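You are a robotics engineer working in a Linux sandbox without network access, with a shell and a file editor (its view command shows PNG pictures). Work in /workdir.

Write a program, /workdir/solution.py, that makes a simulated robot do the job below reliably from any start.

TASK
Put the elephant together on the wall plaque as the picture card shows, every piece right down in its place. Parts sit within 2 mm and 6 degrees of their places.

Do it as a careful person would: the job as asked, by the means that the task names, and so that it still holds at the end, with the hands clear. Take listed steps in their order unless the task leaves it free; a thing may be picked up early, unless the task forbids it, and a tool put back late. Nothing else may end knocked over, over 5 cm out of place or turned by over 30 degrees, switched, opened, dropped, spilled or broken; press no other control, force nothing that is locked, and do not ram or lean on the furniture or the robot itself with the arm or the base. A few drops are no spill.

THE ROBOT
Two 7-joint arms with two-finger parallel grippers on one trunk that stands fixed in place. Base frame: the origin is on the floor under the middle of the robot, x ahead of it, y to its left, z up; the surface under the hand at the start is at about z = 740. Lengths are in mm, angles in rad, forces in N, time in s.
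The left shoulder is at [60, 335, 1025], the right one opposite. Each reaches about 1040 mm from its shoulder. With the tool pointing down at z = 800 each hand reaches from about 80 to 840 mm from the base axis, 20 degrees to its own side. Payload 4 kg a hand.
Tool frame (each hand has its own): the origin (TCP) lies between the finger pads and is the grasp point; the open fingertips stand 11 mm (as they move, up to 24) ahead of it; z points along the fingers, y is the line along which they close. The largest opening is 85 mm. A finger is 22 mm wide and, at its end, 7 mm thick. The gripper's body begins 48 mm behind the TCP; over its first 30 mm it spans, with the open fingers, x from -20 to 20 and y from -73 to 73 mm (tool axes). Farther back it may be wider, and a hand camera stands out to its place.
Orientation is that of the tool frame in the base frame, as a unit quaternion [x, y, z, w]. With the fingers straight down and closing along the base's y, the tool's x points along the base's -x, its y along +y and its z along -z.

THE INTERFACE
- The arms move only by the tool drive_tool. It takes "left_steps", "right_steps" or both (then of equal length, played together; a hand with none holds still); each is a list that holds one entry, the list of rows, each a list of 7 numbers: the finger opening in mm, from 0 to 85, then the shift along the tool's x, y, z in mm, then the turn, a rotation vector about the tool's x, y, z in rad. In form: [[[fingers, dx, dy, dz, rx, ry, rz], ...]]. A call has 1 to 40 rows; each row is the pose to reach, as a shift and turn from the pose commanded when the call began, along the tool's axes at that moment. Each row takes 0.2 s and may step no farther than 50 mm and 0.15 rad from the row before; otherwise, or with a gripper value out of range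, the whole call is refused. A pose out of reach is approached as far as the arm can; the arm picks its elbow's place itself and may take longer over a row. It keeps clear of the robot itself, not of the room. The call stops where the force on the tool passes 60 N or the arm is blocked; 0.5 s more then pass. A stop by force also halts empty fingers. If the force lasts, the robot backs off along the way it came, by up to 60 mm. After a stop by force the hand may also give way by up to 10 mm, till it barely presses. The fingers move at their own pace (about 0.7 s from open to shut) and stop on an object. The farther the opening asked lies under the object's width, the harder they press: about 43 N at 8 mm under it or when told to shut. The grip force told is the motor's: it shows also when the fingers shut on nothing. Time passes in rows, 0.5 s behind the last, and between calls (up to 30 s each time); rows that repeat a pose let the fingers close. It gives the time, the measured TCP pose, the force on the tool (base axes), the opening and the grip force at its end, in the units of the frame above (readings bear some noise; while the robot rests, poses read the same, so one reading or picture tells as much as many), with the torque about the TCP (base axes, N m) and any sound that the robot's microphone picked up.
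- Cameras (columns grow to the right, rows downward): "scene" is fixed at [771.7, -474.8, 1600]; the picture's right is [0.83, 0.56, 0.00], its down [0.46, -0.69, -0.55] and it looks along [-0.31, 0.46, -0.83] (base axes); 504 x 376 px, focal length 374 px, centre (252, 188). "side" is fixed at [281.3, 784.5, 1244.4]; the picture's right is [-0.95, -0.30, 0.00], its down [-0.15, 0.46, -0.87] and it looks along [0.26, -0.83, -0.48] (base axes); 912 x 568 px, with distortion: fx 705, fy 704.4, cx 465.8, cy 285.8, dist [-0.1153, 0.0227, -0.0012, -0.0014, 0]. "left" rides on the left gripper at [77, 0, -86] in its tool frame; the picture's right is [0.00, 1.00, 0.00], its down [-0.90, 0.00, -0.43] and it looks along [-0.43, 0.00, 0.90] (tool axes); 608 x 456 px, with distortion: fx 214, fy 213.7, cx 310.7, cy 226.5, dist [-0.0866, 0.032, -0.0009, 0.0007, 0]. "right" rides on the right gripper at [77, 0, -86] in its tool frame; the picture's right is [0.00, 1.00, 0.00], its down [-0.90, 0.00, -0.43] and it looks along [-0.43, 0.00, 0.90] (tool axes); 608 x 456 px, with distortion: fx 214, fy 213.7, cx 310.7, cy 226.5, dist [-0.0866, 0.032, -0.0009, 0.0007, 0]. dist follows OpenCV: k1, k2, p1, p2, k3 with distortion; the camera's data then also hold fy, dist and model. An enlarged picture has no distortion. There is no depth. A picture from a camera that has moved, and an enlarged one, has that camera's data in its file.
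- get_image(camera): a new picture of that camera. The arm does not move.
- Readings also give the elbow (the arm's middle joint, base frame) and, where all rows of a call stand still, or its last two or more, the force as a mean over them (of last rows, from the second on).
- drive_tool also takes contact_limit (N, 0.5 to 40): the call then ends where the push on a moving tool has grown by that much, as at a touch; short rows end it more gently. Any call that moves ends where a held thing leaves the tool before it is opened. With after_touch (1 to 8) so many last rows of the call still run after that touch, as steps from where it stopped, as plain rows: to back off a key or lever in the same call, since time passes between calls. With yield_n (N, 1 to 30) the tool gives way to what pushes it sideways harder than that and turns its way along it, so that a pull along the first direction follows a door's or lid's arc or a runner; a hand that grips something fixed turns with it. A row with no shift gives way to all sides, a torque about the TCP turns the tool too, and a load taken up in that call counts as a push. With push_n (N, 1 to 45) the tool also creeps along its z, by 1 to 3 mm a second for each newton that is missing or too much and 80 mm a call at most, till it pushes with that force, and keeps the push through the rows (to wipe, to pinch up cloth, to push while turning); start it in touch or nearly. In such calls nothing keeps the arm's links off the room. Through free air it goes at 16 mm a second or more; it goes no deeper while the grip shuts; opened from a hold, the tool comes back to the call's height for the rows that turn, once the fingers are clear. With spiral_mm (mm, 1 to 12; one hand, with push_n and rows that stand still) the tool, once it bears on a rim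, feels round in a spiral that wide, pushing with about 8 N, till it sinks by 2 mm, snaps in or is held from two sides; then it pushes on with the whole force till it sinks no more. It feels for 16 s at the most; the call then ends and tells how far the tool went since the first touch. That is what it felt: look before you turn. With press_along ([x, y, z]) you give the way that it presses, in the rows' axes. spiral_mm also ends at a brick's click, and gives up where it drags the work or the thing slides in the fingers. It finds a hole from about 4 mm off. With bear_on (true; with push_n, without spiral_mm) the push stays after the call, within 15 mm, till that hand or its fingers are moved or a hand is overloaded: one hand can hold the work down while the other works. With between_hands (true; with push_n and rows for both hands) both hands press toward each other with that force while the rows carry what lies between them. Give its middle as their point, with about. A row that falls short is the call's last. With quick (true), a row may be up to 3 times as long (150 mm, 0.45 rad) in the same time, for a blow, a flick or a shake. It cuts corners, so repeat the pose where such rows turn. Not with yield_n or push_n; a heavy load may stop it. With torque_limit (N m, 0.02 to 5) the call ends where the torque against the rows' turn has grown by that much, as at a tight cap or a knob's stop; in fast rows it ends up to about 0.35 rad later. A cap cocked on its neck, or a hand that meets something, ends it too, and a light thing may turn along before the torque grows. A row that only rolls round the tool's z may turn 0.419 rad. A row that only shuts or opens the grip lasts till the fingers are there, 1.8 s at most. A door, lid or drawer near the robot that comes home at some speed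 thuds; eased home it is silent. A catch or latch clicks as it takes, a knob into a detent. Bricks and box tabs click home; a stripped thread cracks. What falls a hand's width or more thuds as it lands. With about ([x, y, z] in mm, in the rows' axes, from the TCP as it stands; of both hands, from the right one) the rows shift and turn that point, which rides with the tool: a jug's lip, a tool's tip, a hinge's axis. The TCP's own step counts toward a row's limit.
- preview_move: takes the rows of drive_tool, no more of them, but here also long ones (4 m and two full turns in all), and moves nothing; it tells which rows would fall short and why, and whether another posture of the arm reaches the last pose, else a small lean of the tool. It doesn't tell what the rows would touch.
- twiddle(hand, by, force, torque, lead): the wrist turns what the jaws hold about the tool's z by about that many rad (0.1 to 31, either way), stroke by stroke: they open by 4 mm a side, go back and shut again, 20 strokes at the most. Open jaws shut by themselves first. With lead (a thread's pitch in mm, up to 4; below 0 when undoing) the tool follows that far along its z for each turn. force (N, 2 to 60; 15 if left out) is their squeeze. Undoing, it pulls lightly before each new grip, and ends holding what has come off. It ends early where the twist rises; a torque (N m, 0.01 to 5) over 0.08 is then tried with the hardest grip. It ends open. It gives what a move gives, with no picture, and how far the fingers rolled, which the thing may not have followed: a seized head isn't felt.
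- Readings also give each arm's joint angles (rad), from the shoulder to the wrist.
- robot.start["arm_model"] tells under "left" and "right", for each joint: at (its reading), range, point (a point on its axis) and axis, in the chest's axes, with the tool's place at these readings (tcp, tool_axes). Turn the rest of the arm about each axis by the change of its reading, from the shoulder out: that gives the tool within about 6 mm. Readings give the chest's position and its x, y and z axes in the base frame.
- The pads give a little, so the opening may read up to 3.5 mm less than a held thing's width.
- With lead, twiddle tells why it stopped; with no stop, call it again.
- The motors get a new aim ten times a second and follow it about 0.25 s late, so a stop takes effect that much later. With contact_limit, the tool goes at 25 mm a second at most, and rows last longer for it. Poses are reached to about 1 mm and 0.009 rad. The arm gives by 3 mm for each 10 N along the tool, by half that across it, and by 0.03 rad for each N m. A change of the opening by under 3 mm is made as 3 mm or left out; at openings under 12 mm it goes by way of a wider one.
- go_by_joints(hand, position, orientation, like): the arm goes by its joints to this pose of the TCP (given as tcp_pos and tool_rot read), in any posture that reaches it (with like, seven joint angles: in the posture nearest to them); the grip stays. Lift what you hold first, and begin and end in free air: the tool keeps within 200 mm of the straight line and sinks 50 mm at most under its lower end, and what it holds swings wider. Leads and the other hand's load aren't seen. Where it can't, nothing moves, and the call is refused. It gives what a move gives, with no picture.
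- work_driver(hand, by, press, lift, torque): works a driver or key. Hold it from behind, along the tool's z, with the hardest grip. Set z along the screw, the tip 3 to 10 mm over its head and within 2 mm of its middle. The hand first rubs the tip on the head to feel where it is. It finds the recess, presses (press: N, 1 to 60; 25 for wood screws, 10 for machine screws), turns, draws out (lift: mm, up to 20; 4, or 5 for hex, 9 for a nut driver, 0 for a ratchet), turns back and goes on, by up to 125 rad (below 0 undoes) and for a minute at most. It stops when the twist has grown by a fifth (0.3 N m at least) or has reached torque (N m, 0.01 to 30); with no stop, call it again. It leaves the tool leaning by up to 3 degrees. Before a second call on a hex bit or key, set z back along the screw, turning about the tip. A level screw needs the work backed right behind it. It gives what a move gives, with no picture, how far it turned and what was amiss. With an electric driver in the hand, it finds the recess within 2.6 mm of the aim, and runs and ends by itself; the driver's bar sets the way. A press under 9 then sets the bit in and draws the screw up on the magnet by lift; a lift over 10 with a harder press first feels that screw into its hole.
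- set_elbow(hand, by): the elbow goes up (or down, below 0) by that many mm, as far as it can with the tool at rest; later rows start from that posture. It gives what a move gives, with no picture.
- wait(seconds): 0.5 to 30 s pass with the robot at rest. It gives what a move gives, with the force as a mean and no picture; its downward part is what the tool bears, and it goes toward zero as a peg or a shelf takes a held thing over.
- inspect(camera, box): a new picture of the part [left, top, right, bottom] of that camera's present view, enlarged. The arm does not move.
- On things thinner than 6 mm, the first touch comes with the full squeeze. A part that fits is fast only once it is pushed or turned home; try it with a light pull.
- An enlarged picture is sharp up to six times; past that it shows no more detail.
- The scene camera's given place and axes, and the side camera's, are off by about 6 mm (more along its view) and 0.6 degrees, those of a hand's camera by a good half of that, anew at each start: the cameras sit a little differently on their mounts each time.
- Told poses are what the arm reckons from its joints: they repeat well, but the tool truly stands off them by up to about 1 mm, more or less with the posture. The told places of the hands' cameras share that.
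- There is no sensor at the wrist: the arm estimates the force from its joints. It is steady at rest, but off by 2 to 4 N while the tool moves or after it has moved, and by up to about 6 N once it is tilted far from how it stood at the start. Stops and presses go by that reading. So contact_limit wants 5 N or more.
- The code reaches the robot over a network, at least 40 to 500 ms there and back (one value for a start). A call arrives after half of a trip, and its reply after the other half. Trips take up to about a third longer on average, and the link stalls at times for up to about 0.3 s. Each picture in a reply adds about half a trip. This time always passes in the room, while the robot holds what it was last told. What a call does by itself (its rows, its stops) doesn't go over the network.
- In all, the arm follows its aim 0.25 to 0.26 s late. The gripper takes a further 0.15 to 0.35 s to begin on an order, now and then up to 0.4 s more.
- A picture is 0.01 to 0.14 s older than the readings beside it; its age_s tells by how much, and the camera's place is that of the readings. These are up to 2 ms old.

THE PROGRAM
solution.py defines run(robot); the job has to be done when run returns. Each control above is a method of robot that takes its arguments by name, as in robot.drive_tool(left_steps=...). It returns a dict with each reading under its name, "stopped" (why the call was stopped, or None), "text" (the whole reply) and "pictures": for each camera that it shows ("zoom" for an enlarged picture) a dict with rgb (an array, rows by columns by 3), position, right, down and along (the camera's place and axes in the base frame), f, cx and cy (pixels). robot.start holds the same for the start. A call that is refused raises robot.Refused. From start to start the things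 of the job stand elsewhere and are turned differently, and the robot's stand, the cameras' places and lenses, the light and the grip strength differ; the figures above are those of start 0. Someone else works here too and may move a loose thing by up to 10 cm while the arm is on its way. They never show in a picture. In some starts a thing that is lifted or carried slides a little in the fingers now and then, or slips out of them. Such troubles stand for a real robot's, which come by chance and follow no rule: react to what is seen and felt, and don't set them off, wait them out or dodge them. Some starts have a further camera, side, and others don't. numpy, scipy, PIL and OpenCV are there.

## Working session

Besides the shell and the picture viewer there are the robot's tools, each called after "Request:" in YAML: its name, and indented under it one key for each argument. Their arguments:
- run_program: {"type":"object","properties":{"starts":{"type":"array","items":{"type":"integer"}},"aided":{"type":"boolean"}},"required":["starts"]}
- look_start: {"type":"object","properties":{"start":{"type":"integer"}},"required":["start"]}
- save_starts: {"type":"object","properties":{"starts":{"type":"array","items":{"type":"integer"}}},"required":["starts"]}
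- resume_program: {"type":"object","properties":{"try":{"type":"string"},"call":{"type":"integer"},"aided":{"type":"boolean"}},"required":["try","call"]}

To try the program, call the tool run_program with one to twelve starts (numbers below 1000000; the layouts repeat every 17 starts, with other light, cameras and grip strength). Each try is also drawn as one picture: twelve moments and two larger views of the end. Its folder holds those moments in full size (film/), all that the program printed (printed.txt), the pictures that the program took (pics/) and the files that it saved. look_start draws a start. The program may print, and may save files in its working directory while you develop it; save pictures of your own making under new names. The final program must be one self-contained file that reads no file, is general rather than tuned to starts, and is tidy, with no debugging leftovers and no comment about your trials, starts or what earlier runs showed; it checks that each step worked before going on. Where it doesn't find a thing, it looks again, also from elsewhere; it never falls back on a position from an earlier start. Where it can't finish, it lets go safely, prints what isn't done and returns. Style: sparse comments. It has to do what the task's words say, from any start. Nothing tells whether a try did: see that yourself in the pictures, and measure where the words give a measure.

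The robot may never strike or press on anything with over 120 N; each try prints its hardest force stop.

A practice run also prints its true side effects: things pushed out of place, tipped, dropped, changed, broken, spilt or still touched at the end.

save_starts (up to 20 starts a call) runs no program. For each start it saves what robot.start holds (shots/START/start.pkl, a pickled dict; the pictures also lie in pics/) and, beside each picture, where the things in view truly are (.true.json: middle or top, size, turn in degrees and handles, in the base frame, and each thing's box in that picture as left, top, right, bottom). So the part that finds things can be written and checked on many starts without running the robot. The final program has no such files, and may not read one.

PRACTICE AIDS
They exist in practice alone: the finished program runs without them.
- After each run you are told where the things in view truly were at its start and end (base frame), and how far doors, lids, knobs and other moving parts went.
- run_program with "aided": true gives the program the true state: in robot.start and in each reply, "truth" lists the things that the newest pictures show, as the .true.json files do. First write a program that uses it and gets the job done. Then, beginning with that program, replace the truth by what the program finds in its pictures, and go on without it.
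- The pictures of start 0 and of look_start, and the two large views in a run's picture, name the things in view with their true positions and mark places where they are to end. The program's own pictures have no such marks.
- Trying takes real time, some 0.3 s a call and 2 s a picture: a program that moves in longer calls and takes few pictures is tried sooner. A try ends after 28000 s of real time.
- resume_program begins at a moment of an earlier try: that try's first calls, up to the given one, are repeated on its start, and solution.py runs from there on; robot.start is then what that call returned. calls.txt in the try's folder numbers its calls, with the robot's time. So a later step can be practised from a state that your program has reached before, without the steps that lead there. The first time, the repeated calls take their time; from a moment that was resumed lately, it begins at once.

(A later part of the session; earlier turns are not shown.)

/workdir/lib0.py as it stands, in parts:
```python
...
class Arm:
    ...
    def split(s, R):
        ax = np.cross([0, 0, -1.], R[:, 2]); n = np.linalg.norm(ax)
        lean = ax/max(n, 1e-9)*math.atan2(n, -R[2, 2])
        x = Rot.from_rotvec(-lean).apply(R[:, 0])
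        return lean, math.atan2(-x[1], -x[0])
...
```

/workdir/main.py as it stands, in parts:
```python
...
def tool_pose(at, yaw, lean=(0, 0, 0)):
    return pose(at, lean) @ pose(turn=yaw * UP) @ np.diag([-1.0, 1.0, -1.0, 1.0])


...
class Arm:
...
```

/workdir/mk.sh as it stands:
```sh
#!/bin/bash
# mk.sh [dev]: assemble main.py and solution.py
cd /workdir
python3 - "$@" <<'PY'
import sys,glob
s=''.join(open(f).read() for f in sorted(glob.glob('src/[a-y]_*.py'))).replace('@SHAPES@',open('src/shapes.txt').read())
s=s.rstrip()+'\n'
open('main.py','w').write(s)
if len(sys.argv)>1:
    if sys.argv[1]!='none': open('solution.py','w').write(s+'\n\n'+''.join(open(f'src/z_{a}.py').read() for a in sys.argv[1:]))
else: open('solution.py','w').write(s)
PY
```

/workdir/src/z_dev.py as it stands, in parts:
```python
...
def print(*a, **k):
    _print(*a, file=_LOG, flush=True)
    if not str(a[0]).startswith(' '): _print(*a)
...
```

```bash
cd /workdir && cat src/e_job.py
```

```text
# ---------------------------------------------------------------- the job

Pick = namedtuple("Pick", "cost arm grasp opening")


def levelled(T, z=None):
    """The pose without its tilt, and at another height if one is given."""
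    x, y, own = T[:3, 3]
    yaw = math.atan2(T[1, 0] - T[0, 1], T[0, 0] + T[1, 1])
    return pose((x, y, own if z is None else z), yaw * UP)


def turned(T, yaw):
    return pose(T[:3, 3], yaw * UP) @ pose(turn=T[:3, :3])


def squared_up(piece, T):
    """The pose with the piece's face exactly level or upright, if it is nearly so."""
    square = round(tilt(T) / (math.pi / 2)) * math.pi / 2
    if abs(tilt(T) - square) > 0.3:
        return None
    correction = pose(turn=(square - tilt(T)) * unit(np.cross(UP, T[:3, 2])))
    return pose(piece.centre(T)) @ correction @ pose(-piece.centre(T)) @ T


YAWS = sorted(np.arange(-11, 13) * math.pi / 12, key=abs)
PLAQUE_CORNERS = at_height(Plaque.outline, 0)
CLOSE_LOOKS = [(150, 150), (350, 140), (350, -60), (150, -130), (0, 0), (-150, -130), (-350, -60),
               (-350, 140), (-150, 150)]


class Job:
    def __init__(self, robot):
        self.troubles = (Setback, robot.Refused, ValueError, cv2.error)
        self.arms = [Arm(robot, "left"), Arm(robot, "right")]
        self.pieces = elephant()
        self.plaque = Plaque(self.pieces)
        self.board = self.active = None
        self.tried = Counter()
        self.card_span = (-math.inf, math.inf)

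    # -------- getting about

    def relief(self, without=None):
        return Relief(self.plaque.pose if self.board is None else self.board,
                      [thing for thing in [self.plaque, *self.pieces]
                       if thing.pose is not None and thing is not without], self.card_span)

    def raised(self, arm, T, relief, opening=None):
        """The pose, lifted as far as the hand and its load need to pass over everything."""
        cloud = gripper_points(arm.opening if opening is None else opening)
        if arm.held:
            cloud = np.vstack([cloud, apply(arm.grip, arm.held.points)])
        over_all = self.board[2, 3] + max(CARRY_HEIGHT, relief.top + 9)
        return lifted(T, max(0, over_all - apply(T, cloud)[:, 2].min(),
                             9 - relief.clearance(T, cloud)))

    def rise(self, arm):
        arm.move(self.raised(arm, arm.tool, self.relief(arm.held)), step=20.0)

    def travel(self, arm, target, opening=None):
        """Bring the hand to the target, or to a safe height over it."""
        if self.active not in (None, arm):
            self.park(self.active)
        self.active = arm
        relief = self.relief(arm.held)
        if self.raised(arm, arm.tool, relief)[2, 3] > arm.tool[2, 3] + 8:
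            self.rise(arm)
        if opening is not None:
            arm.opening = opening
        arm.move(*[self.raised(arm, T, relief) for T in arm.path([target], 110.0, 0.35)],
                 step=25.0 if arm.held else 40.0)

    def park(self, arm):
        aside = tool_pose(arm.shoulder + (320, 105 * arm.side, -15), arm.side * 1.0)
        if self.board is None:
            arm.move(aside)
        else:
            self.travel(arm, aside, 85)
        self.active = None

    def viewpoint(self, arm, point, radius, offset, like=None):
        """A tool pose near `like` that shows a round patch from about point + offset."""
        yaw = yaw_and_lean(arm.tool if like is None else like)[0]
        winding = arm.winding(arm.tool if like is None else like)
        homeward = unit((arm.shoulder - point) * (1, 1, 0))
        options = []
        for back, turn, pitch in itertools.product((0, 40, 90, 150, 220, 300), YAWS, (0, 0.2, 0.4)):
            eye = point + offset + back * homeward
            T = tool_pose(eye, yaw + turn) @ pose(turn=(0, pitch, 0)) @ pose(-CAMERA_AT)
            x, y, z = CAMERA_AXES.T @ T[:3, :3].T @ (point - eye)
            half = math.atan(radius / np.linalg.norm(point - eye))
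            cropped = max(abs(math.atan2(y, z) + 0.2), abs(math.atan2(x, z)) - 0.25) + half - 0.6
            options.append((back / 40 + abs(arm.winding(T) - winding) + 2 * pitch
                            + 20 * max(cropped, 0), T))
        for _, T in sorted(options, key=lambda option: option[0]):
            if arm.reaches(T):
                return T
        raise Setback("there is no place to look from")

    def look_at(self, arm, point, radius, offset, like=None):
        self.travel(arm, self.viewpoint(arm, point, radius, offset, like),
                    None if arm.held else 85)
        return arm.look(patch(point, radius), 0)

    def nearest_arm(self, point):
        return min(self.arms, key=lambda arm: np.linalg.norm(arm.shoulder - point)
                   - (100 if arm is self.active else 0))

    # -------- knowing where things are

    def sight(self, view, thing):
        alike = view.blank()
        if thing.colour == "orange":
            border, legs = ring(Plaque.outline, 10)[0], points("painted legs")
            for outline, z, value in ((border, BOARD_Z, 1), (border, 0, 0), (legs, 0, 1)):
                fill(alike, view.project(apply(self.plaque.pose, at_height(outline, z))), value)
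        colours = ("orange", "red") if thing.colour == "orange" else (thing.colour,)
        for other in self.pieces:
            if other is not thing and other.pose is not None and other.colour in colours:
                other.draw(alike, view, other.pose)
        if thing.colour == "green" and thing.base.seated:
            for dot in circle((0, 0), DOT_RING, 18):
                fill(alike, view.project(apply(self.goal(thing), patch((*dot, thing.entry), 2.4))))
        return Sight(view, view.gripper_mask(), alike, self.relief(thing))

    def set_plaque(self, T):
        for piece in self.pieces:
            if piece.seated:
                piece.pose = T @ np.linalg.inv(self.plaque.pose) @ piece.pose
        self.plaque.pose = T

    def spot_plaque(self, view):
        last, fits = self.plaque.pose, []
        for guess in plaque_guesses(view):
            if last is None or guess[:3, 0] @ last[:3, 0] > 0:
                self.set_plaque(guess)
                fits.append(fit(self.plaque, guess, [self.sight(view, self.plaque)],
                                (8, 8, 8, 0.02, 0.02, 0.05), 8.0))
        T, share = best_fit(fits)
        found = share > GOOD_FIT
        self.set_plaque(levelled(T, None if last is None else last[2, 3]) if found else last)
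        return found

    def find_plaque(self, arm):
        for x, y in ((480, 150), (520, 0), (420, 300), (600, 150)):
            target = tool_pose((x, y * arm.side, TABLE_Z + 270), arm.side * 1.0)
            if self.board is None:
                arm.move(target)
            else:
                self.travel(arm, target)
            ahead = grid((400, 800), (-250, 300), [TABLE_Z])
            if self.spot_plaque(arm.look(ahead, 0)) or self.spot_plaque(arm.look()):
                return
        raise Setback("the plaque cannot be found")

    def track_plaque(self, view):
        start = levelled(self.plaque.pose, self.board[2, 3])
        sights = [self.sight(view, self.plaque)]
        T, share = best_fit(fit(self.plaque, start, sights, (3, 3, 0.6, 0.002, 0.002, 0.02), reach)
                            for reach in (1.8, 4.0))
        if share > GOOD_FIT - 0.15:
            self.set_plaque(T)
        return share > GOOD_FIT - 0.15

    def spot_card(self, views):
        """Find how far the picture card reaches to the sides, by the teal of its picture."""
        line = grid(np.arange(-450, 451, 5), [CARD_FOOT + 36], [15])
        teal = np.zeros(len(line), bool)
        for view in views:
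            pixels = view.project(apply(self.board, line))
            teal |= (has_colour(lookup(view.rgb, pixels), "teal") & view.contains(pixels, 2)
                     & (lookup(view.gripper_mask(), pixels) == 0))
        if teal.sum() > 15 and 300 < np.ptp(line[teal, 0]) < 360:
            self.card_span = (line[teal, 0].min() - CARD_MARGIN, line[teal, 0].max() + CARD_MARGIN)

    def calibrate(self, arm):
        """Find how the hand camera sits from views of the plaque, and its height by a touch."""
        centre, seen = self.plaque.pose[:3, 3].copy(), []
        for winding, shift in ((0.6, (-60, 70)), (0.6, (-60, -70)), (2.1, (0, 0)), (3.7, (30, 0))):
            like = tool_pose(centre, arm.bearing(tool_pose(centre, 0)) + arm.side * winding)
            view = self.look_at(arm, centre, 130, np.r_[shift, 240], like)
            T, share = fit(self.plaque, self.plaque.pose, [self.sight(view, self.plaque)],
                           (8, 8, 8, 0.03, 0.03, 0.03), 9.0)
            if share > GOOD_FIT:
                seen.append((view.camera, apply(np.linalg.inv(view.camera) @ T, PLAQUE_CORNERS)))
        if len(seen) < 3:
            return False

        def errors(v):
            corners = apply(self.plaque.pose @ pose(v[6:9], v[9:]), PLAQUE_CORNERS)
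            mount = pose(v[:3], v[3:6])
            misses = [apply(camera @ mount, local) - corners for camera, local in seen]
            return np.r_[np.ravel(misses) / 0.3, v[:6] / (4, 4, 4, 0.006, 0.006, 0.006)]

        best = least_squares(errors, np.zeros(12), x_scale="jac").x
        arm.mount = arm.mount @ pose(best[:3], best[3:6])
        plaque = self.plaque.pose @ pose(best[6:9], best[9:])

        bare = apply(plaque, (-50, -40, 0))
        touch = turned(tool_pose(bare + fingertip(16) * UP, 0), yaw_and_lean(arm.tool)[0])
        if not arm.reaches(lifted(touch, CARRY_HEIGHT)):
            touch[:3, 3] = apply(plaque, (105, -55, fingertip(16)))
        self.travel(arm, touch, 16)
        arm.move(lifted(touch, 12))
        arm.lower(lifted(touch, -9), force=6.0)
        error = arm.tool[2, 3] - touch[2, 3]
        self.rise(arm)
        if abs(error) < 8:
            arm.mount = pose(CAMERA_AXES.T @ (-error * UP)) @ arm.mount
            plaque = lifted(plaque, error)
        if arm is self.arms[0]:
            self.board = self.plaque.pose = levelled(plaque)
        else:
            arm.offset = (self.board[2, 3] - plaque[2, 3]) * UP
        return True

    def sights(self, piece, guess, views):
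        """Of two views the first is shifted, lest the arm's errors make their rays miss."""
        sights = [self.sight(view, piece) for view in views]
        if len(views) == 2:
            centres = [piece.centre(fit(piece, guess, [sight], (3, 3, 2, 0.03, 0.03, 0.1), 3.0)[0])
                       for sight in sights]
            across = unit(np.cross(centres[0] - views[0].eye, centres[1] - views[1].eye))
            miss = np.clip((centres[1] - centres[0]) @ across, -1.5, 1.5)
            sights[0] = sights[0]._replace(view=views[0].moved(pose(miss * across)))
        return sights

    def resting_pose(self, piece, guess, views):
        """Fit a piece that lies somewhere; it is taken as level unless a tilt fits better."""
        sights = self.sights(piece, guess, views)
        T, share = fit(piece, guess, sights, (5, 5, 3, 0.15, 0.15, 0.15), 5.0)
        if share < 0.9:
            T, share = best_fit([(T, share), fit(piece, T, sights, (3, 3, 2, 0.1, 0.1, 0.1), 3.0)])
        level = squared_up(piece, T)
        if level is None:
            return T, share
        level, level_share = fit(piece, level, sights, (2, 2, 2, 1e-4, 1e-4, 0.05), 2.5,
                                 pose(piece.centre(level)))
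        return (level, level_share) if level_share > share - 0.06 else (T, share)

    def sightings(self, piece, views, upset):
        """Poses in which the views show the piece, each with its merit."""
        sights = [self.sight(view, piece) for view in views]
        rough = candidates(piece, sights, upset)[:14 if upset else 2]
        if rough and piece.pose is not None:
            rough.append((rough[0][0], piece.pose))
        for score, guess in rough:
            T, share = self.resting_pose(piece, guess, views)
            shown = views[-1].contains(views[-1].project(apply(T, piece.points)), 0).mean()
            change = twist(np.linalg.inv(guess @ piece.middle) @ T @ piece.middle)
            gaps = sights[0].relief.gaps(apply(T, piece.points))
            if (share > GOOD_FIT + 0.1 * (len(views) == 1) and shown > 0.8
                    and gaps.min() < 10 and gaps.mean() > -7
                    and np.linalg.norm(change[:3]) < 20 and np.linalg.norm(change[3:]) < 0.7):
                yield share + score - 0.04 * tilt(T), piece, T

    def spot_pieces(self, views, wanted, upset=False):
        """Give poses to those of the wanted pieces that are seen; upset also tries toppled ones."""
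        fits = [entry for piece in wanted
                for entry in self.sightings(piece, views, upset or piece.round)]
        view, taken, spotted = views[-1], views[-1].blank(), []
        for _, piece, T in sorted(fits, key=lambda entry: -entry[0]):
            if piece not in spotted and not lookup(taken, view.project(piece.centre(T)[None])):
                piece.pose = T
                piece.draw(taken, view, T)
                spotted.append(piece)
        return spotted

    def missing(self):
        return [piece for piece in self.pieces if piece.pose is None]

    def look_round(self, arm, cloud, across=None, like=None):
        """Two views of some points from opposite sides, by default their long ones."""
        centre = cloud.mean(0)
        radius = np.linalg.norm(cloud - centre, axis=1).max() + 35
        if across is None:
            across = np.linalg.eigh(np.cov(cloud[:, :2].T))[1][:, 0]
        return [self.look_at(arm, centre, radius, np.r_[aside * unit(across), 175], like)
                for aside in (-100, 100)]

    def examine_strays(self, view, examined):
        """Look closely at patches that no known piece explains; a toppled one may lie there."""
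        for piece in self.missing():
            for border, support in patches(piece, self.sight(view, piece)):
                cloud = view.ground(border, support + 10)
                centre = cloud.mean(0)
                if piece.pose is None and all(math.dist(centre, old) > 25 for old in examined):
                    examined.append(centre)
                    with contextlib.suppress(Setback):
                        views = self.look_round(self.nearest_arm(centre), cloud)
                        self.spot_pieces(views, self.missing(), upset=True)

    def look_down(self, point, radius):
        point = np.r_[point[:2], self.board[2, 3]]
        return self.look_at(self.nearest_arm(point), point, radius, (radius + 120) * UP)

    def look_for_plaque(self):
        view = self.look_down(self.plaque.pose[:3, 3], 170)
        if not (self.track_plaque(view) or self.spot_plaque(view)):
            self.find_plaque(self.active)
        return view

    def search(self, near=None):
        """Find the plaque and all loose pieces anew: widely at first, then from close by."""
        for piece in self.pieces:
            if not piece.seated:
< truncated lines 308-412 >
...in order of merit, as functions that give a tool pose or None."""
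        def seat(*hold):
            return self.to_seat(piece, *hold, relief)

        def board(arm, grip, width, attitude, then):
            poses = self.on_board(piece, arm, grip, width, attitude, relief, spots[arm])
            tools = (T @ np.linalg.inv(grip) for T in poses
                     if then is None or self.leads_on(then, piece, T, relief))
            return next((tool for tool in itertools.islice(tools, 8)
                         if tool[2, 2] < -0.9 or arm.can_follow([lifted(tool, 40), tool])), None)

        def face_up(arm, grip, width, now, then=seat):
            level = levelled(now @ grip)
            lean = yaw_and_lean(level @ np.linalg.inv(grip))[1]
            rest = np.linalg.norm(lean) - LEAN
            if rest < 0:
                return board(arm, grip, width, level, then)
            if rest < piece.tipping - 0.1:
                # It is leant over so far that it will settle on its back.
                return board(arm, grip, width, pose(turn=-rest * unit(lean)) @ level, None)
            return None

        def on_side(arm, grip, width, now):
            down = unit(grip[2, :3] * (1, 1, 0))
            attitude = pose(turn=np.array([UP, np.cross(UP, down), -down]))
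            return board(arm, grip, width, attitude, face_up)

        if to_seat:
            yield seat
        spots = self.free_spots(piece, relief)
        yield face_up
        if tilt(piece.pose) > 0.8:
            yield on_side
        if not to_seat:
            yield lambda *hold: face_up(*hold, then=None)

    def plan(self, piece, refused):
        relief = self.relief(piece)
        picks = [pick for pick in self.picks(piece, piece.pose, relief)
                 if (pick.arm, id(pick.grasp)) not in refused]
        for route, pick in itertools.product(self.routes(piece, relief, self.ready(piece)), picks):
            tool = piece.pose @ pick.grasp.tool
            target = route(pick.arm, np.linalg.inv(pick.grasp.tool), pick.grasp.width, tool)
            if target is not None:
                return pick, target
        return None, None

    # -------- handling a piece

    def size_up(self, piece, arm, like):
        """Measure the piece from close above, or from two sides if it may have toppled."""
        if tilt(piece.pose) < 0.5:
            radius = np.abs(piece.outline).max() + 18
            top = self.look_at(arm, piece.centre(), radius, 175 * UP, like)
            T, share = self.resting_pose(piece, piece.pose, [top])
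            if share > SURE_FIT and tilt(T) < 0.3:
                piece.pose = T
                return top
        face = piece.pose[:2, 2] if abs(piece.pose[2, 2]) < 0.7 else None
        views = self.look_round(arm, apply(piece.pose, piece.points), face, like)
        if piece not in self.spot_pieces(views, [piece, *self.missing()], upset=True):
            raise Setback("it is not where it was")
        return views[-1]

    def fetch(self, piece):
        """Pick the piece up; gives the arm that holds it."""
        refused, top, looker = set(), None, None
        for _ in range(20):
            pick, target = self.plan(piece, refused)
            if pick is None and looker is None:
                looker = self.nearest_arm(piece.centre())
                top = self.size_up(piece, looker, None)
                continue
            if pick is None:
                break
            arm, tool = pick.arm, piece.pose @ pick.grasp.tool
            if arm is not looker:
                top, looker = self.size_up(piece, arm, tool), arm
                continue
            above = lifted(tool, 45)
            if not arm.can_follow([above, tool, above, lifted(target, 40), target]):
                refused.add((arm, id(pick.grasp)))
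                continue
            self.travel(arm, tool, pick.opening)
            T, share = self.resting_pose(piece, piece.pose,
                                         [top, arm.look(apply(piece.pose, piece.points))])
            if share < GOOD_FIT:
                self.tried[id(pick.grasp)] += 1
                raise Setback("it is not where it was")
            piece.pose = T
            for again in self.picks(piece, T, self.relief(piece)):
                if again.grasp is pick.grasp and again.arm is arm:
                    self.tried[id(pick.grasp)] += 1
                    self.take(piece, again)
                    return arm
            refused.add((arm, id(pick.grasp)))
        raise Setback("there is no way to take it")

    def take(self, piece, pick):
        arm, grasp = pick.arm, pick.grasp
        tool = piece.pose @ grasp.tool
        approach = unit(UP - tool[2, 1] * tool[:3, 1])
        arm.opening = pick.opening
        arm.move(pose(22 * approach) @ tool)
        left = arm.lower(tool)
        if left > 4:
            raise Setback("something is in the fingers' way")
        if arm.reply["stopped"]:
            arm.move(lifted(arm.tool, 1.0))
        arm.set_fingers(grasp.width - 9, 5)
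        if abs(arm.reading("opening") - grasp.width) > 5.5:
            raise Setback("the fingers did not close on it")
        arm.held, arm.width = piece, grasp.width
        arm.grip = np.linalg.inv(arm.tool) @ piece.pose
        self.rise(arm)
        self.see_grip(arm, True)

    def see_grip(self, arm, fresh=False):
        """Measure how the held piece sits in the fingers, where it may have slid."""
        piece = arm.held
        sights = [self.sight(arm.look(apply(piece.pose, piece.points)), piece)]
        pads = arm.tool @ pose((fingertip(arm.width) - 4) * UP)
        if fresh:
            T, share = best_fit(fit(piece, piece.pose, sights, (1, 2, 0.4, 0.004, 0.015, 0.1),
                                    reach, pads) for reach in (1.5, 3.5))
        else:
            T, share = fit(piece, piece.pose, sights, (0.3, 0.3, 0.2, 0.003, 0.005, 0.01),
                           1.5, pads)
        if share < 0.8:
            slides = [pads @ pose(shift) @ np.linalg.inv(pads) @ piece.pose
                      for shift in grid((0, -4, 4), [0], (0, -4, 4))]
            slid, slid_share = best_fit(fit(piece, start, sights, (4, 1, 4, 0.02, 0.06, 0.05),
                                            4.0, pads) for start in slides)
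            if slid_share > share + 0.2:
                T, share = slid, slid_share
        if share < GOOD_FIT - 0.1:
            raise Setback("it does not sit in the fingers as it should")
        piece.pose, arm.grip = T, np.linalg.inv(arm.tool) @ T

    def let_go(self, arm):
        arm.held = None
        arm.set_fingers(arm.width + 6)
        if abs(arm.tool[2, 1]) > 0.5:
            arm.move(arm.tool @ pose(-35 * UP), step=10.0)
        self.rise(arm)

    def anchored(self, view):
        """A view in the plaque's frame, which keeps the arm's errors out of a measurement."""
        if not self.track_plaque(view):
            raise Setback("the plaque is not where it was")
        return view.moved(np.linalg.inv(self.plaque.pose))

    def insert(self, arm):
        """Lower the held piece into its place; False if the hand cannot do that with this grip."""
        piece, close = arm.held, False
        for _ in range(6):
            target = self.to_seat(piece, arm, arm.grip, arm.width, arm.tool, self.relief(piece))
            if target is None:
                break
            if not close:
                self.travel(arm, target)
            elif arm.lower(lifted(target, piece.entry + 4), force=10.0) < 4:
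                arm.move(lifted(target, piece.entry + 4))
            else:
                raise Setback("something lies on its place")
            self.anchored(arm.look(patch(piece.centre(self.goal(piece)), 110), 0))
            self.see_grip(arm)
            was, close = target, True
            target = self.to_seat(piece, arm, arm.grip, arm.width, was, self.relief(piece))
            if target is None or np.linalg.norm(arm.tool[:3, 3] - target[:3, 3]) > piece.entry + 7:
                continue
            arm.lower(lifted(target, piece.entry + 2), lifted(target, -3))
            if arm.tool[2, 3] - target[2, 3] > 0.8:
                arm.press(15)
            if arm.tool[2, 3] - target[2, 3] < 2.0:
                if piece.base is not None:
                    self.centre_up(arm)
                return True
            arm.move(lifted(arm.tool, piece.entry + 4))
        return False

    def centre_up(self, arm):
        """Draw a stacked piece to the middle of its place, as the play of the layers adds up."""
        piece = arm.held
        for _ in range(2):
            off = (piece.centre(self.plaque.pose @ piece.home) - piece.centre()) * (1, 1, 0)
            if 0.9 < np.linalg.norm(off) < 2.5:
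                arm.drive([pose(off) @ arm.aim] * SETTLING_ROWS)

    def seat_in(self, piece, anchored_views):
        """The piece's pose if the views show it right down in its place, or else None."""
        views = [view.moved(self.plaque.pose) for view in anchored_views]
        goal = self.goal(piece)
        T, share = fit(piece, goal, self.sights(piece, goal, views),
                       (0.8, 0.8, 0.6, 1e-4, 1e-4, 0.03), 2.0)
        if share < 0.9:
            free, free_share = self.resting_pose(piece, piece.pose, views)
            if free_share > share + 0.1:
                T, share = free, free_share
        x, y, z, _, _, yaw = twist(np.linalg.inv(self.plaque.pose @ piece.home) @ T)
        if (share > GOOD_FIT and math.hypot(x, y) < 1.9 and z < 1.5 and tilt(T) < 0.05
                and (piece.round or abs(yaw) < 0.08)):
            return levelled(T, goal[2, 3])
        return None

    def check_seat(self, piece, arm):
        """Look at a placed piece from two sides, and from others while it seems out of place."""
        centre = piece.centre(self.goal(piece))
        views = [self.anchored(arm.look(patch(centre, 85), 0))]
        for offset in ((0, 0, 165), (-70, 60, 165), (-70, -60, 165), (60, 0, 165)):
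            view = self.anchored(self.look_at(arm, centre, 85, np.array(offset)))
            for earlier in views:
                T = self.seat_in(piece, [earlier, view])
                if T is not None:
                    piece.pose, piece.seated = T, True
                    return
            views.append(view)
        raise Setback("it is not right down in its place")

    @staticmethod
    def laid_flat(piece):
        """Where a piece comes to rest that leans on the edge of its back."""
        cloud = apply(piece.pose, piece.points)
        edge = pose(cloud[cloud[:, 2].argmin()])
        fall = pose(turn=-tilt(piece.pose) * unit(np.cross(UP, piece.pose[:3, 2])))
        return edge @ fall @ np.linalg.inv(edge) @ piece.pose

    def put_aside(self, arm):
        piece = arm.held
        for route in self.routes(piece, self.relief(piece), False):
            target = route(arm, arm.grip, arm.width, arm.tool)
            if target is not None:
                self.travel(arm, target)
                arm.lower(lifted(target, -8))
                self.let_go(arm)
                if 0.3 < tilt(piece.pose) < piece.tipping:
                    piece.pose = self.laid_flat(piece)
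                return
        raise Setback("there is no place to set it down")

    def handle(self, piece):
        """Move the piece once: into its place, or else to where it can be taken better."""
        arm = self.fetch(piece)
        if self.ready(piece) and self.insert(arm):
            self.let_go(arm)
            self.check_seat(piece, arm)
        else:
            self.put_aside(arm)

    def free_hand(self):
        """Set down whatever the working hand holds, and draw the hand back."""
        arm = self.active
        if arm.held:
            with contextlib.suppress(Setback):
                self.put_aside(arm)
        if arm.held:
            with contextlib.suppress(Setback):
                arm.lower(lifted(arm.tool, -130))
            arm.held = None
        if arm.opening < 85:
            arm.set_fingers(max(arm.opening, arm.reading("opening") + 8))
        if arm.cramped:
            arm.uncramp()
        self.rise(arm)

    # -------- the whole job

    def place(self, piece):
        moved, in_doubt = piece, piece.pose is None
        for _ in range(ATTEMPTS):
            try:
                if in_doubt:
                    self.free_hand()
                    self.search(None if moved.pose is None else moved.centre())
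                    in_doubt = False
                if piece.pose is None:
                    print(f"The {piece.name} cannot be found.")
                    return
                moved = (self.in_the_way(piece) + [piece])[0]
                self.handle(moved)
                if piece.seated:
                    return
            except self.troubles as setback:
                print(f"{moved.name}: {setback}; looking again")
                in_doubt = True
        self.free_hand()

    def review(self):
        """Check that the uppermost pieces still sit; True if the elephant is whole."""
        self.look_for_plaque()
        arm, centre = self.active, self.plaque.pose[:3, 3]
        views = [self.anchored(self.look_at(arm, centre, 130, np.array([-50, y, 230])))
                 for y in (-70, 70)]
        covered = [piece.base for piece in self.pieces if piece.seated or piece.pose is None]
        for piece in self.pieces:
            if piece.seated and piece not in covered and self.seat_in(piece, views) is None:
                try:
                    self.check_seat(piece, arm)
                except Setback as setback:
                    print(f"{piece.name}: {setback}")
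                    piece.pose, piece.seated = None, False
        return all(piece.seated for piece in self.pieces)

    def assemble(self):
        self.park(self.arms[1])
        self.active = self.arms[0]
        self.find_plaque(self.arms[0])
        self.board = self.plaque.pose
        for arm in self.arms:
            if not self.calibrate(arm):
                self.find_plaque(arm)
                if not self.calibrate(arm):
                    raise Setback("the plaque is not seen well")
        for _ in range(ROUNDS):
            for piece in self.pieces:
                if not piece.seated and (piece.base is None or piece.base.seated):
                    self.place(piece)
            with contextlib.suppress(*self.troubles):
                if self.review():
                    return

    def withdraw(self):
        if self.active and self.board is not None:
            self.free_hand()
            self.park(self.active)


def run(robot):
    job = Job(robot)
    for stage in (job.assemble, job.withdraw):
        try:
            stage()
        except job.troubles as trouble:
            print(f"Stopped early: {trouble}")
    left = [piece.name for piece in job.pieces if not piece.seated]
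    print("Not in place: " + ", ".join(left) if left else "The elephant is together.")
```

```bash
cd /workdir && sed -n 305,414p src/e_job.py
```

```text
        """Find the plaque and all loose pieces anew: widely at first, then from close by."""
        for piece in self.pieces:
            if not piece.seated:
                piece.pose = None
        views, examined = [self.look_for_plaque()], []
        self.spot_pieces(views, self.missing())
        wide = [] if near is None else [(near, 120)]
        wide += [(apply(self.board, (x, 50, 0)), 190) for x in (-240, 240)]
        close = [[(apply(self.board, (x, y, 0)), 150)] for x, y in CLOSE_LOOKS]
        for looks in [wide, *close]:
            for point, radius in looks:
                if self.missing():
                    views.append(self.look_down(point, radius))
                    self.spot_pieces(views[-1:], self.missing())
            self.spot_card(views)
            while views:
                self.examine_strays(views.pop(0), examined)

    # -------- choosing a way

    def picks(self, piece, T, relief):
        """Grasps that an arm can take on the piece at T, best first."""
        options = []
        for grasp in piece.grasps:
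            tool = T @ grasp.tool
            if tool[2, 2] > -0.55 or abs(tool[2, 1]) > 0.45:
                continue
            arms = [arm for arm in self.arms if arm.reaches(lifted(tool, 45))]
            if not arms or relief.clearance(tool, gripper_points(grasp.width - 1)) < 0.8:
                continue
            for play, extra in ((22, 0), (14, 0.3), (8, 1)):
                opening = min(grasp.width + play, 85)
                if min(relief.clearance(tool, gripper_points(o))
                       for o in (opening, (opening + grasp.width) / 2)) > 0.8:
                    cost = (grasp.cost + extra + 3 * abs(tool[2, 1]) + 6 * (1 + tool[2, 2])
                            + 2 * self.tried[id(grasp)])
                    options += [Pick(cost + np.linalg.norm(arm.wrist(tool)) / 400
                                     + abs(arm.winding(tool) - 2.6) / 10, arm, grasp, opening)
                                for arm in arms]
                    break
        return sorted(options, key=lambda pick: pick.cost)

    @staticmethod
    def can_let_go(arm, tool, width, relief):
        return arm.reaches(lifted(tool, 40)) and all(
            relief.clearance(tool, gripper_points(opening)) > 0.2 for opening in (width, width + 6))

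    def goal(self, piece):
        if piece.base is None or not piece.base.seated:
            return self.plaque.pose @ piece.home
        return piece.base.pose @ np.linalg.inv(piece.base.home) @ piece.home

    def in_the_way(self, piece):
        """The loose pieces that lie on the place of this one."""
        to_place = np.linalg.inv(self.goal(piece))
        loose = {other: apply(to_place @ other.pose, other.points)[:, :2] for other in self.pieces
                 if other is not piece and not other.seated and other.pose is not None}
        return [other for other, xy in loose.items() if depth_in(piece.outline, xy).max() > 0]

    def ready(self, piece):
        return (piece.base is None or piece.base.seated) and not self.in_the_way(piece)

    def to_seat(self, piece, arm, grip, width, now, relief):
        """The tool pose that puts the piece in its place, if the hand can take it."""
        goal = self.goal(piece)
        goals = [goal]
        if piece.round:
            yaw = twist(np.linalg.inv(goal) @ levelled(now @ grip))[5]
            goals = [goal @ pose(turn=(yaw + turn) * UP) for turn in YAWS]
        for goal in goals:
            tool = goal @ np.linalg.inv(grip)
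            if tool[2, 2] > -0.9:
                break
            if self.can_let_go(arm, tool, width, relief):
                return tool
        return None

    def free_spots(self, piece, relief):
        """For each arm some bare places on the board, on its side but near the middle."""
        radius = min(np.abs(piece.outline).max(), 32)
        disc = np.vstack([patch(UP, r) for r in np.arange(3, radius + 16, 5)])
        spots = apply(self.board, grid(np.arange(BOARD_X[0] + 35, BOARD_X[1] - 34, 20),
                                       np.arange(BOARD_Y[0] + 35, BOARD_Y[1] - 34, 20), [BOARD_Z]))
        spots = [spot for spot in spots if relief.clearance(pose(spot), disc) > 0]
        return {arm: sorted(spots, key=lambda at: math.dist(at[:2], (520, 150 * arm.side)))[:30:3]
                for arm in self.arms}

    def on_board(self, piece, arm, grip, width, attitude, relief, spots):
        """Poses, in some attitude but turned any way, in which the arm can leave the piece."""
        tool = attitude @ np.linalg.inv(grip)
        bottom = apply(attitude, piece.points)[:, 2].min()
        low = min(bottom, apply(tool, gripper_points(width + 6))[:, 2].min() - 0.5)
        if tool[2, 2] > -0.5 or low < bottom - 3.5:
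            return
        centred = pose(-np.r_[piece.centre(attitude)[:2], low]) @ attitude
        for spot, yaw in itertools.product(spots, YAWS):
            T = pose(spot, yaw * UP) @ centred
            if (self.can_let_go(arm, T @ np.linalg.inv(grip), width, relief)
                    and relief.clearance(T, piece.points) > -0.5):
                yield T

    def leads_on(self, route, piece, T, relief):
        """Whether the piece could be taken at T and be brought on by the route."""
        return any(route(pick.arm, np.linalg.inv(pick.grasp.tool), pick.grasp.width,
                         T @ pick.grasp.tool) is not None for pick in self.picks(piece, T, relief))

    def routes(self, piece, relief, to_seat):
        """Where to take a piece, in order of merit, as functions that give a tool pose or None."""
        def seat(*hold):
            return self.to_seat(piece, *hold, relief)
```

```bash
cd /workdir && cat src/a_head.py && cat ed.py && cat src/z_dev.py && cat post.py && cat src/z_q.py src/z_unc.py
```

```text
"""Put the elephant together on the wall plaque.

The hand cameras fit the known shapes of the plaque and the pieces to the pictures. Each piece
is gripped so that the fingers are free where it lies and where it goes, measured again in the
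hand, lowered by touch and checked after it is let go. A piece that cannot go straight to its
place is first set down on the board. Poses are 4 x 4 matrices; lengths are in mm.
"""
import contextlib
import functools
import itertools
import math
from collections import Counter, namedtuple

import cv2
import numpy as np
from scipy.ndimage import gaussian_filter1d, minimum_filter1d
from scipy.optimize import least_squares
from scipy.spatial.transform import Rotation

# Outlines and paint of the finished elephant: x,y from the middle of the plaque's face.
@SHAPES@
TABLE_Z = 740.0
PLAQUE_SIZE = np.array([250.0, 180.0])
BOARD_Z, BOARD_X, BOARD_Y = -12.0, (-340, 340), (-115, 215)  # from the plaque's face
BOARD_THICKNESS = 8.0
CARD_FOOT, CARD_SLOPE, CARD_MARGIN = 228.0, 1.73, 70.0
RIM_WIDTH, CHAMFER, PEG_HEIGHT = 2.2, 1.0, 10.5
DOT_RING = 13.5  # green dots round the socket of the boss
CARRY_HEIGHT = 33.0
LEAN = 1.03  # how far the hand can lean close over the board
SETTLING_ROWS = 3

CAMERA_AT = np.array([77.0, 0.0, -86.3])
CAMERA_AXES = np.array([[0, 1, 0], [-0.9026, 0, -0.4305], [-0.4305, 0, 0.9026]]).T
WRIST_LENGTH, WRIST_REACH = 309.5, 720.0
GOOD_FIT, SURE_FIT = 0.6, 0.87
ATTEMPTS, ROUNDS = 10, 3
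UP = np.array([0.0, 0.0, 1.0])
RECTANGLE = np.array([(-1, -1), (1, -1), (1, 1), (-1, 1)]) / 2


# ---------------------------------------------------------------- geometry

def pose(at=(0, 0, 0), turn=(0, 0, 0)):
    T = np.eye(4)
    T[:3, :3] = turn if np.ndim(turn) == 2 else cv2.Rodrigues(np.array(turn, float))[0]
    T[:3, 3] = at
    return T


def twist(T):
    return np.r_[T[:3, 3], Rotation.from_matrix(T[:3, :3]).as_rotvec()]


def apply(T, points):
    return np.asarray(points, float) @ T[:3, :3].T + T[:3, 3]


def lifted(T, height):
    return pose(height * UP) @ T


def tilt(T):
    return math.acos(np.clip(T[2, 2], -1, 1))


def unit(v):
    return v / np.maximum(np.linalg.norm(v, axis=-1, keepdims=True), 1e-9)


def at_height(xy, z):
    return np.column_stack([xy, np.broadcast_to(z, len(xy))])


def grid(xs, ys, zs):
    return np.array(list(itertools.product(xs, ys, zs)), float)


def points(name):
    return np.array([pair.split(",") for pair in SHAPES[name].split()], float)


def circle(centre, radius, count=48):
    angle = np.arange(count) * 2 * math.pi / count
    return np.add(centre, radius * np.c_[np.cos(angle), np.sin(angle)])


def patch(point, radius):
    return at_height(circle(point[:2], radius, 24), point[2])


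def ring(polygon, spacing=1.0):
    """Evenly spaced points round a polygon, with their outward normals."""
    closed = np.vstack([polygon, polygon[:1]])
    run = np.r_[0, np.cumsum(np.linalg.norm(np.diff(closed, axis=0), axis=1))]
    steps = np.linspace(0, run[-1], max(8, round(run[-1] / spacing)), endpoint=False)
    xy = np.c_[np.interp(steps, run, closed[:, 0]), np.interp(steps, run, closed[:, 1])]
    along = unit(np.roll(xy, -1, 0) - np.roll(xy, 1, 0))
    return xy, np.c_[along[:, 1], -along[:, 0]]


def depth_in(polygon, xy):
    contour = polygon.astype(np.float32)
    return np.array([cv2.pointPolygonTest(contour, (float(x), float(y)), True) for x, y in xy])


def fill(canvas, pixels, value=1):
    corners = np.round(np.clip(pixels, -2e4, 2e4) * 8).astype(np.int32)
    cv2.fillPoly(canvas, [corners], value, shift=3)


def lookup(canvas, pixels):
    column, row = np.round(pixels).astype(int).T
    return canvas[row.clip(0, canvas.shape[0] - 1), column.clip(0, canvas.shape[1] - 1)]


def tool_pose(at, yaw, lean=(0, 0, 0)):
    return pose(at, lean) @ pose(turn=yaw * UP) @ np.diag([-1.0, 1.0, -1.0, 1.0])


def yaw_and_lean(T):
    lean = unit(np.array([T[1, 2], -T[0, 2], 0])) * (math.pi - tilt(T))
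    x = pose(turn=-lean)[:3, :3] @ T[:3, 0]
    return math.atan2(-x[1], -x[0]), lean


def fingertip(opening):
    """How far the fingertips stand ahead of the TCP; the linkage swings them."""
    return math.sqrt(57.5 ** 2 - (opening / 2 - 5.5) ** 2) - 33


FINGER = np.vstack([grid(np.linspace(-half, half, 5), np.linspace(0.5, thick, 3), [-back])
                    for back, half, thick in ((0, 11, 7), (7, 11, 11), (18, 11, 15), (28, 14, 20),
                                              (38, 16, 24))])
HAND = np.vstack([at_height(circle((0, 0), 48, 12), -85), at_height(circle((0, 0), 50, 12), -250),
                  grid((55, 77, 100), (-24, 0, 24), (-72, -110)), grid([95], (-45, 45), [-185])])


def finger_points(opening, side):
    return (FINGER + [0, opening / 2, fingertip(opening)]) * [1, side, 1]


@functools.lru_cache(512)
def gripper_points(opening):
    finger = finger_points(opening, 1)
    knuckle = np.array([0, 73 - 23 * max(1 - opening / 85, 0) ** 1.5, -48])
    joints = [finger[-1] * (0, 1, 1), knuckle, knuckle - 10 * UP, (0, 48, -85)]
    links = np.vstack([np.linspace(a, b, 5)[1:] for a, b in zip(joints, joints[1:])])
    half = np.vstack([finger, grid((-20, 0, 20), (0, 18, 36), [-48]),
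                      *(links + (x, 0, 0) for x in np.linspace(-20, 20, 5))])
    return np.vstack([half, half * (1, -1, 1), HAND])


def sub(f,a,b):
    s=open(f).read(); assert s.count(a)==1,(f,a,s.count(a)); open(f,'w').write(s.replace(a,b))
def between(f,a,b,new):
    s=open(f).read(); i=s.index(a); j=s.index(b,i) if b else len(s); open(f,'w').write(s[:i]+new+s[j:])
A,B,C,D,J,Z=('src/'+n+'.py' for n in('a_head','b_models','c_vision','d_arm','e_job','z_dev'))
# ======== development tail
import pickle, sys, time, traceback, os
np.set_printoptions(suppress=True, precision=2, linewidth=200)
NUM = {}
_LOG = open('log.txt', 'w'); _print = print
def print(*a, **k):
    _print(*a, file=_LOG, flush=True)
    if not str(a[0]).startswith(' '): _print(*a)
DEV = dict(n=0, calls=0, pics=0, truth={}, job=None)
def _fmt(T):
    return f"{np.round(T[:3,3],1)} yaw {math.degrees(math.atan2(T[1,0],T[0,0])):.1f} tilt {math.degrees(tilt(T)):.1f}"
_fit = fit
def fit(thing, start, sights, spread, reach, frame=None):
    T, share = _fit(thing, start, sights, spread, reach, frame)
    DEV['n'] += 1
    who = sys._getframe(1).f_code.co_name
    if who == '<genexpr>': who = sys._getframe(2).f_code.co_name + ('' if thing.name == 'plaque' else '_slid')
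    if who == 'sights': return T, share
    d = twist(np.linalg.inv(start) @ T)
    print(f"   fit{DEV['n']} {who} {thing.name} pics {[NUM.get(id(s.view.rgb)) for s in sights]} share {share:.2f} -> {_fmt(T)} d {d[:3]} {np.degrees(d[3:])}")
    ims = []
    for sight in sights:
        view = sight.view
        im = view.rgb.clip(0,255).astype(np.uint8).copy()
        for m, col in zip(sight[1:3], ((255,0,255),(0,255,255))):
            cv2.drawContours(im, cv2.findContours(m, cv2.RETR_LIST, cv2.CHAIN_APPROX_NONE)[0], -1, col, 1)
        at, normals, found, scale = match_edges(thing, T, sight, 1.0)
        px = view.project(apply(T, at)); e = ((px-found)*normals).sum(1)
        for q, x in zip(px, e):
            col = (255,0,0) if np.isnan(x) else (0,255,0) if abs(x) < 3*math.hypot(.3,.12*scale) else (0,0,255)
            cv2.circle(im, (int(q[0]*8), int(q[1]*8)), 10, col, -1, cv2.LINE_AA, 3)
        cv2.putText(im, f"{DEV['n']} {who} {thing.name} {share:.2f}", (4,16), 0, .55, (255,255,255), 2)
        ims.append(cv2.resize(im, (608,456)))
    cv2.imwrite(f"fit{DEV['n']:03d}.jpg", np.hstack(ims)[...,::-1], [1, 80])
    return T, share
_look = Arm.look
def look(self, region=None, margin=12.0):
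    v = _look(self, region, margin); DEV['pics'] += 1; v.number = NUM[id(v.rgb)] = DEV['pics']
    job = DEV['job']
    state = dict(rgb=cv2.imencode('.png', DEV['shot']['rgb'])[1], focal=v.focal, centre=v.centre, camera=v.camera, tool=v.tool, opening=v.opening, hand=self.hand,
                 pieces={p.name: (p.pose, p.seated) for p in job.pieces}, plaque=job.plaque.pose, board=job.board, grip=self.grip, held=self.held and self.held.name, width=self.width, call=DEV['calls'])
    pickle.dump(state, open(f'view{v.number:03d}.pkl', 'wb'))
    print(f"   pic{v.number} {self.hand} f {v.focal:.0f} eye {v.eye.round()} call {DEV['calls']}")
    return v
Arm.look = look
_drive = Arm.drive
def drive(self, poses, **options):
    try:
        return _drive(self, poses, **options)
    finally:
        m = self.tool[:3,3]-poses[-1][:3,3]; r = self.reply
        who = sys._getframe(1).f_code.co_name + '<' + sys._getframe(2).f_code.co_name
        extra = [l for l in r['text'].split('\n') if not l.startswith(('left_','right_','t:','chest','left joints','right joints','hardest press'))]
        print(f"  c{DEV['calls']} t{r['t']} {self.hand} {who} n{len(poses)} {list(options.values())[:1] or ''} at {self.tool[:3,3].round(1)} miss {m.round(1)} {np.degrees(twist(np.linalg.inv(poses[-1])@self.tool)[3:]).round(1)} w{self.winding(self.tool):.1f} j567 {np.round(self.reading('joint angles')[4:], 1)} o{self.opening:.0f}/{self.reading('opening')} F{self.reading('ft_force')}", *[e[:70] for e in extra])
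Arm.drive = drive
def _wrap(name, show):
    f = getattr(Job, name)
    def g(self, *a, **k):
        t = time.process_time(); r = f(self, *a, **k); print(f" {name}", show(self, r, *a), f"cpu {time.process_time()-t:.1f}"); return r
    setattr(Job, name, g)
_wrap('plan', lambda s, r, p, *a: f"{p.name} none" if r[0] is None else f"{p.name} {r[0].arm.hand} cost {r[0].cost:.1f} gcost {r[0].grasp.cost} w {r[0].grasp.width:.1f} open {r[0].opening:.0f} pitch {180-math.degrees(tilt(r[0].grasp.tool)):.0f} target {r[1][:3,3].round()}")
_wrap('calibrate', lambda s, r, arm: f"{arm.hand} mount {CAMERA_AXES@arm.mount[:3,3]} {np.degrees(twist(arm.mount)[3:])} offset {arm.offset} plaque {_fmt(s.plaque.pose)}")
_wrap('seat_in', lambda s, r, p, *a: f"{p.name} seated {r is not None} rel {twist(np.linalg.inv(s.plaque.pose@p.home)@(p.pose if r is None else r))[:3]} {np.degrees(twist(np.linalg.inv(s.plaque.pose@p.home)@(p.pose if r is None else r))[3:])}")
_wrap('spot_pieces', lambda s, r, v, w, *a: '; '.join(f"{p.name}: {_fmt(p.pose)}" for p in r))
_cand = candidates
def candidates(piece, sights, upset):
    r = _cand(piece, sights, upset); print('   cand', piece.name, upset, [(round(s,2), T[:2,3].round().tolist(), round(math.degrees(tilt(T)))) for s, T in r[:10]]); return r
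_init = Job.__init__
def init(self, robot):
    _init(self, robot); DEV['job'] = self
Job.__init__ = init
class Proxy:
    def __init__(self, robot): self.r = robot
    def __getattr__(self, name):
        f = getattr(self.r, name)
        if name in ('start', 'Refused'): return f
        def g(**k):
            DEV['calls'] += 1; r = f(**k)
            if name == 'inspect': DEV['shot'] = r['pictures']['zoom']
            if name == 'preview_move': print('   preview', r['text'][:200].replace('\n', ' '))
            return r
        return g
_run = run
def run(robot):
    try:
        _run(Proxy(robot))
    except Exception:
        print(traceback.format_exc())
    print('calls', DEV['calls'], 'pics', DEV['pics'], 'cpu', time.process_time())
import pickle,glob,numpy as np,os
P=[];ch=[]
for n in sorted(int(x) for x in os.listdir('shots')):
    s=pickle.load(open(f'/workdir/shots/{n}/start.pkl','rb')); ch.append(list(s['chest position'])+list(np.ravel(s['chest axes'])[[1,2,5]]))
    for h,sg in (('left',1),('right',-1)):
        j=np.array(s[h+'_joint angles']); P.append(np.multiply(s[h+'_tcp_pos'],(1,sg,1)))
        if abs(j[0])>.85 or j[1]<0 or j[2]>0 or j[6]<0 or j[5]<1: print(n,h,j,s[h+'_elbow'],s[h+'_tcp_pos'])
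print(np.min(P,0),np.max(P,0),len(P)); print(np.min(ch,0),np.max(ch,0))
def run(robot):
    s=robot.start
    print({k:v for k,v in s.items() if k.startswith('left') and k.endswith(('angles','elbow','pos'))})
    a=Arm.__new__(Arm); a.robot,a.hand,a.reply,a.offset,a.opening,a.held=robot,'left',s,np.zeros(3),85.,None; a.aim=a.tool
    t=pose((0,-45,0))@a.tool
    print(robot.preview_move(**a.rows([t]))['text'])
    r=robot.drive_tool(**a.rows([t]*3)); print([l for l in r['text'].split('\n') if not l.startswith(('right_','chest'))])
    for k in range(2):
        r=robot.set_elbow(hand='left',by=100); print([l for l in r['text'].split('\n') if not l.startswith(('right_','chest','left_ft','left_wr','left_op','left_gr','left_mean'))])
        a.reply=r; a.aim=a.tool
        print(robot.preview_move(**a.rows([t]))['text'])
_cal2 = Job.calibrate
def calibrate2(self, arm):
    r = _cal2(self, arm)
    arm.cramped = True
    self.free_hand()
    print('uncramped', arm.hand, arm.tool[:3,3].round(), arm.reading('joint angles'), arm.reply['text'][:150])
    return r
Job.calibrate = calibrate2
_cu = Job.centre_up
def cu(self, arm):
    p = arm.held
    off = lambda: ((p.centre(self.plaque.pose @ p.home) - p.centre()))
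    a = off(); _cu(self, arm); print(' centre_up', p.name, a, off(), arm.reading('ft_force'))
Job.centre_up = cu
```

```bash
cd /workdir && cat > src/z_q.py <<'EOF'
def run(robot):
    s=robot.start
    print('ranges', [np.round(j['range'],2).tolist() for j in s['arm_model']['left']['joints']] if 'joints' in s['arm_model']['left'] else s['arm_model']['left'].keys())
    for hand in ('right','left'):
        a=Arm(robot,hand)
        print(hand,'start',s[hand+'_joint angles'],s[hand+'_tcp_pos'])
        T=tool_pose(a.shoulder + (320, 105 * a.side, -15), a.side * 1.0)
        try:
            r=robot.go_by_joints(hand=hand,position=T[:3,3].tolist(),orientation=Rotation.from_matrix(T[:3,:3]).as_quat().tolist(),like=[-0.3,0.4,-0.3,1.6,0.2,1.2,2.3])
            print(' ->',r['t'],r[hand+'_joint angles'],r[hand+'_tcp_pos'],r[hand+'_elbow'],r['stopped'],[l for l in r['text'].split('\n') if not l.startswith(('right_','left_','chest'))])
        except robot.Refused as e:
            print(' refused',e)
EOF
./mk.sh q
```

```text
(no output)
```

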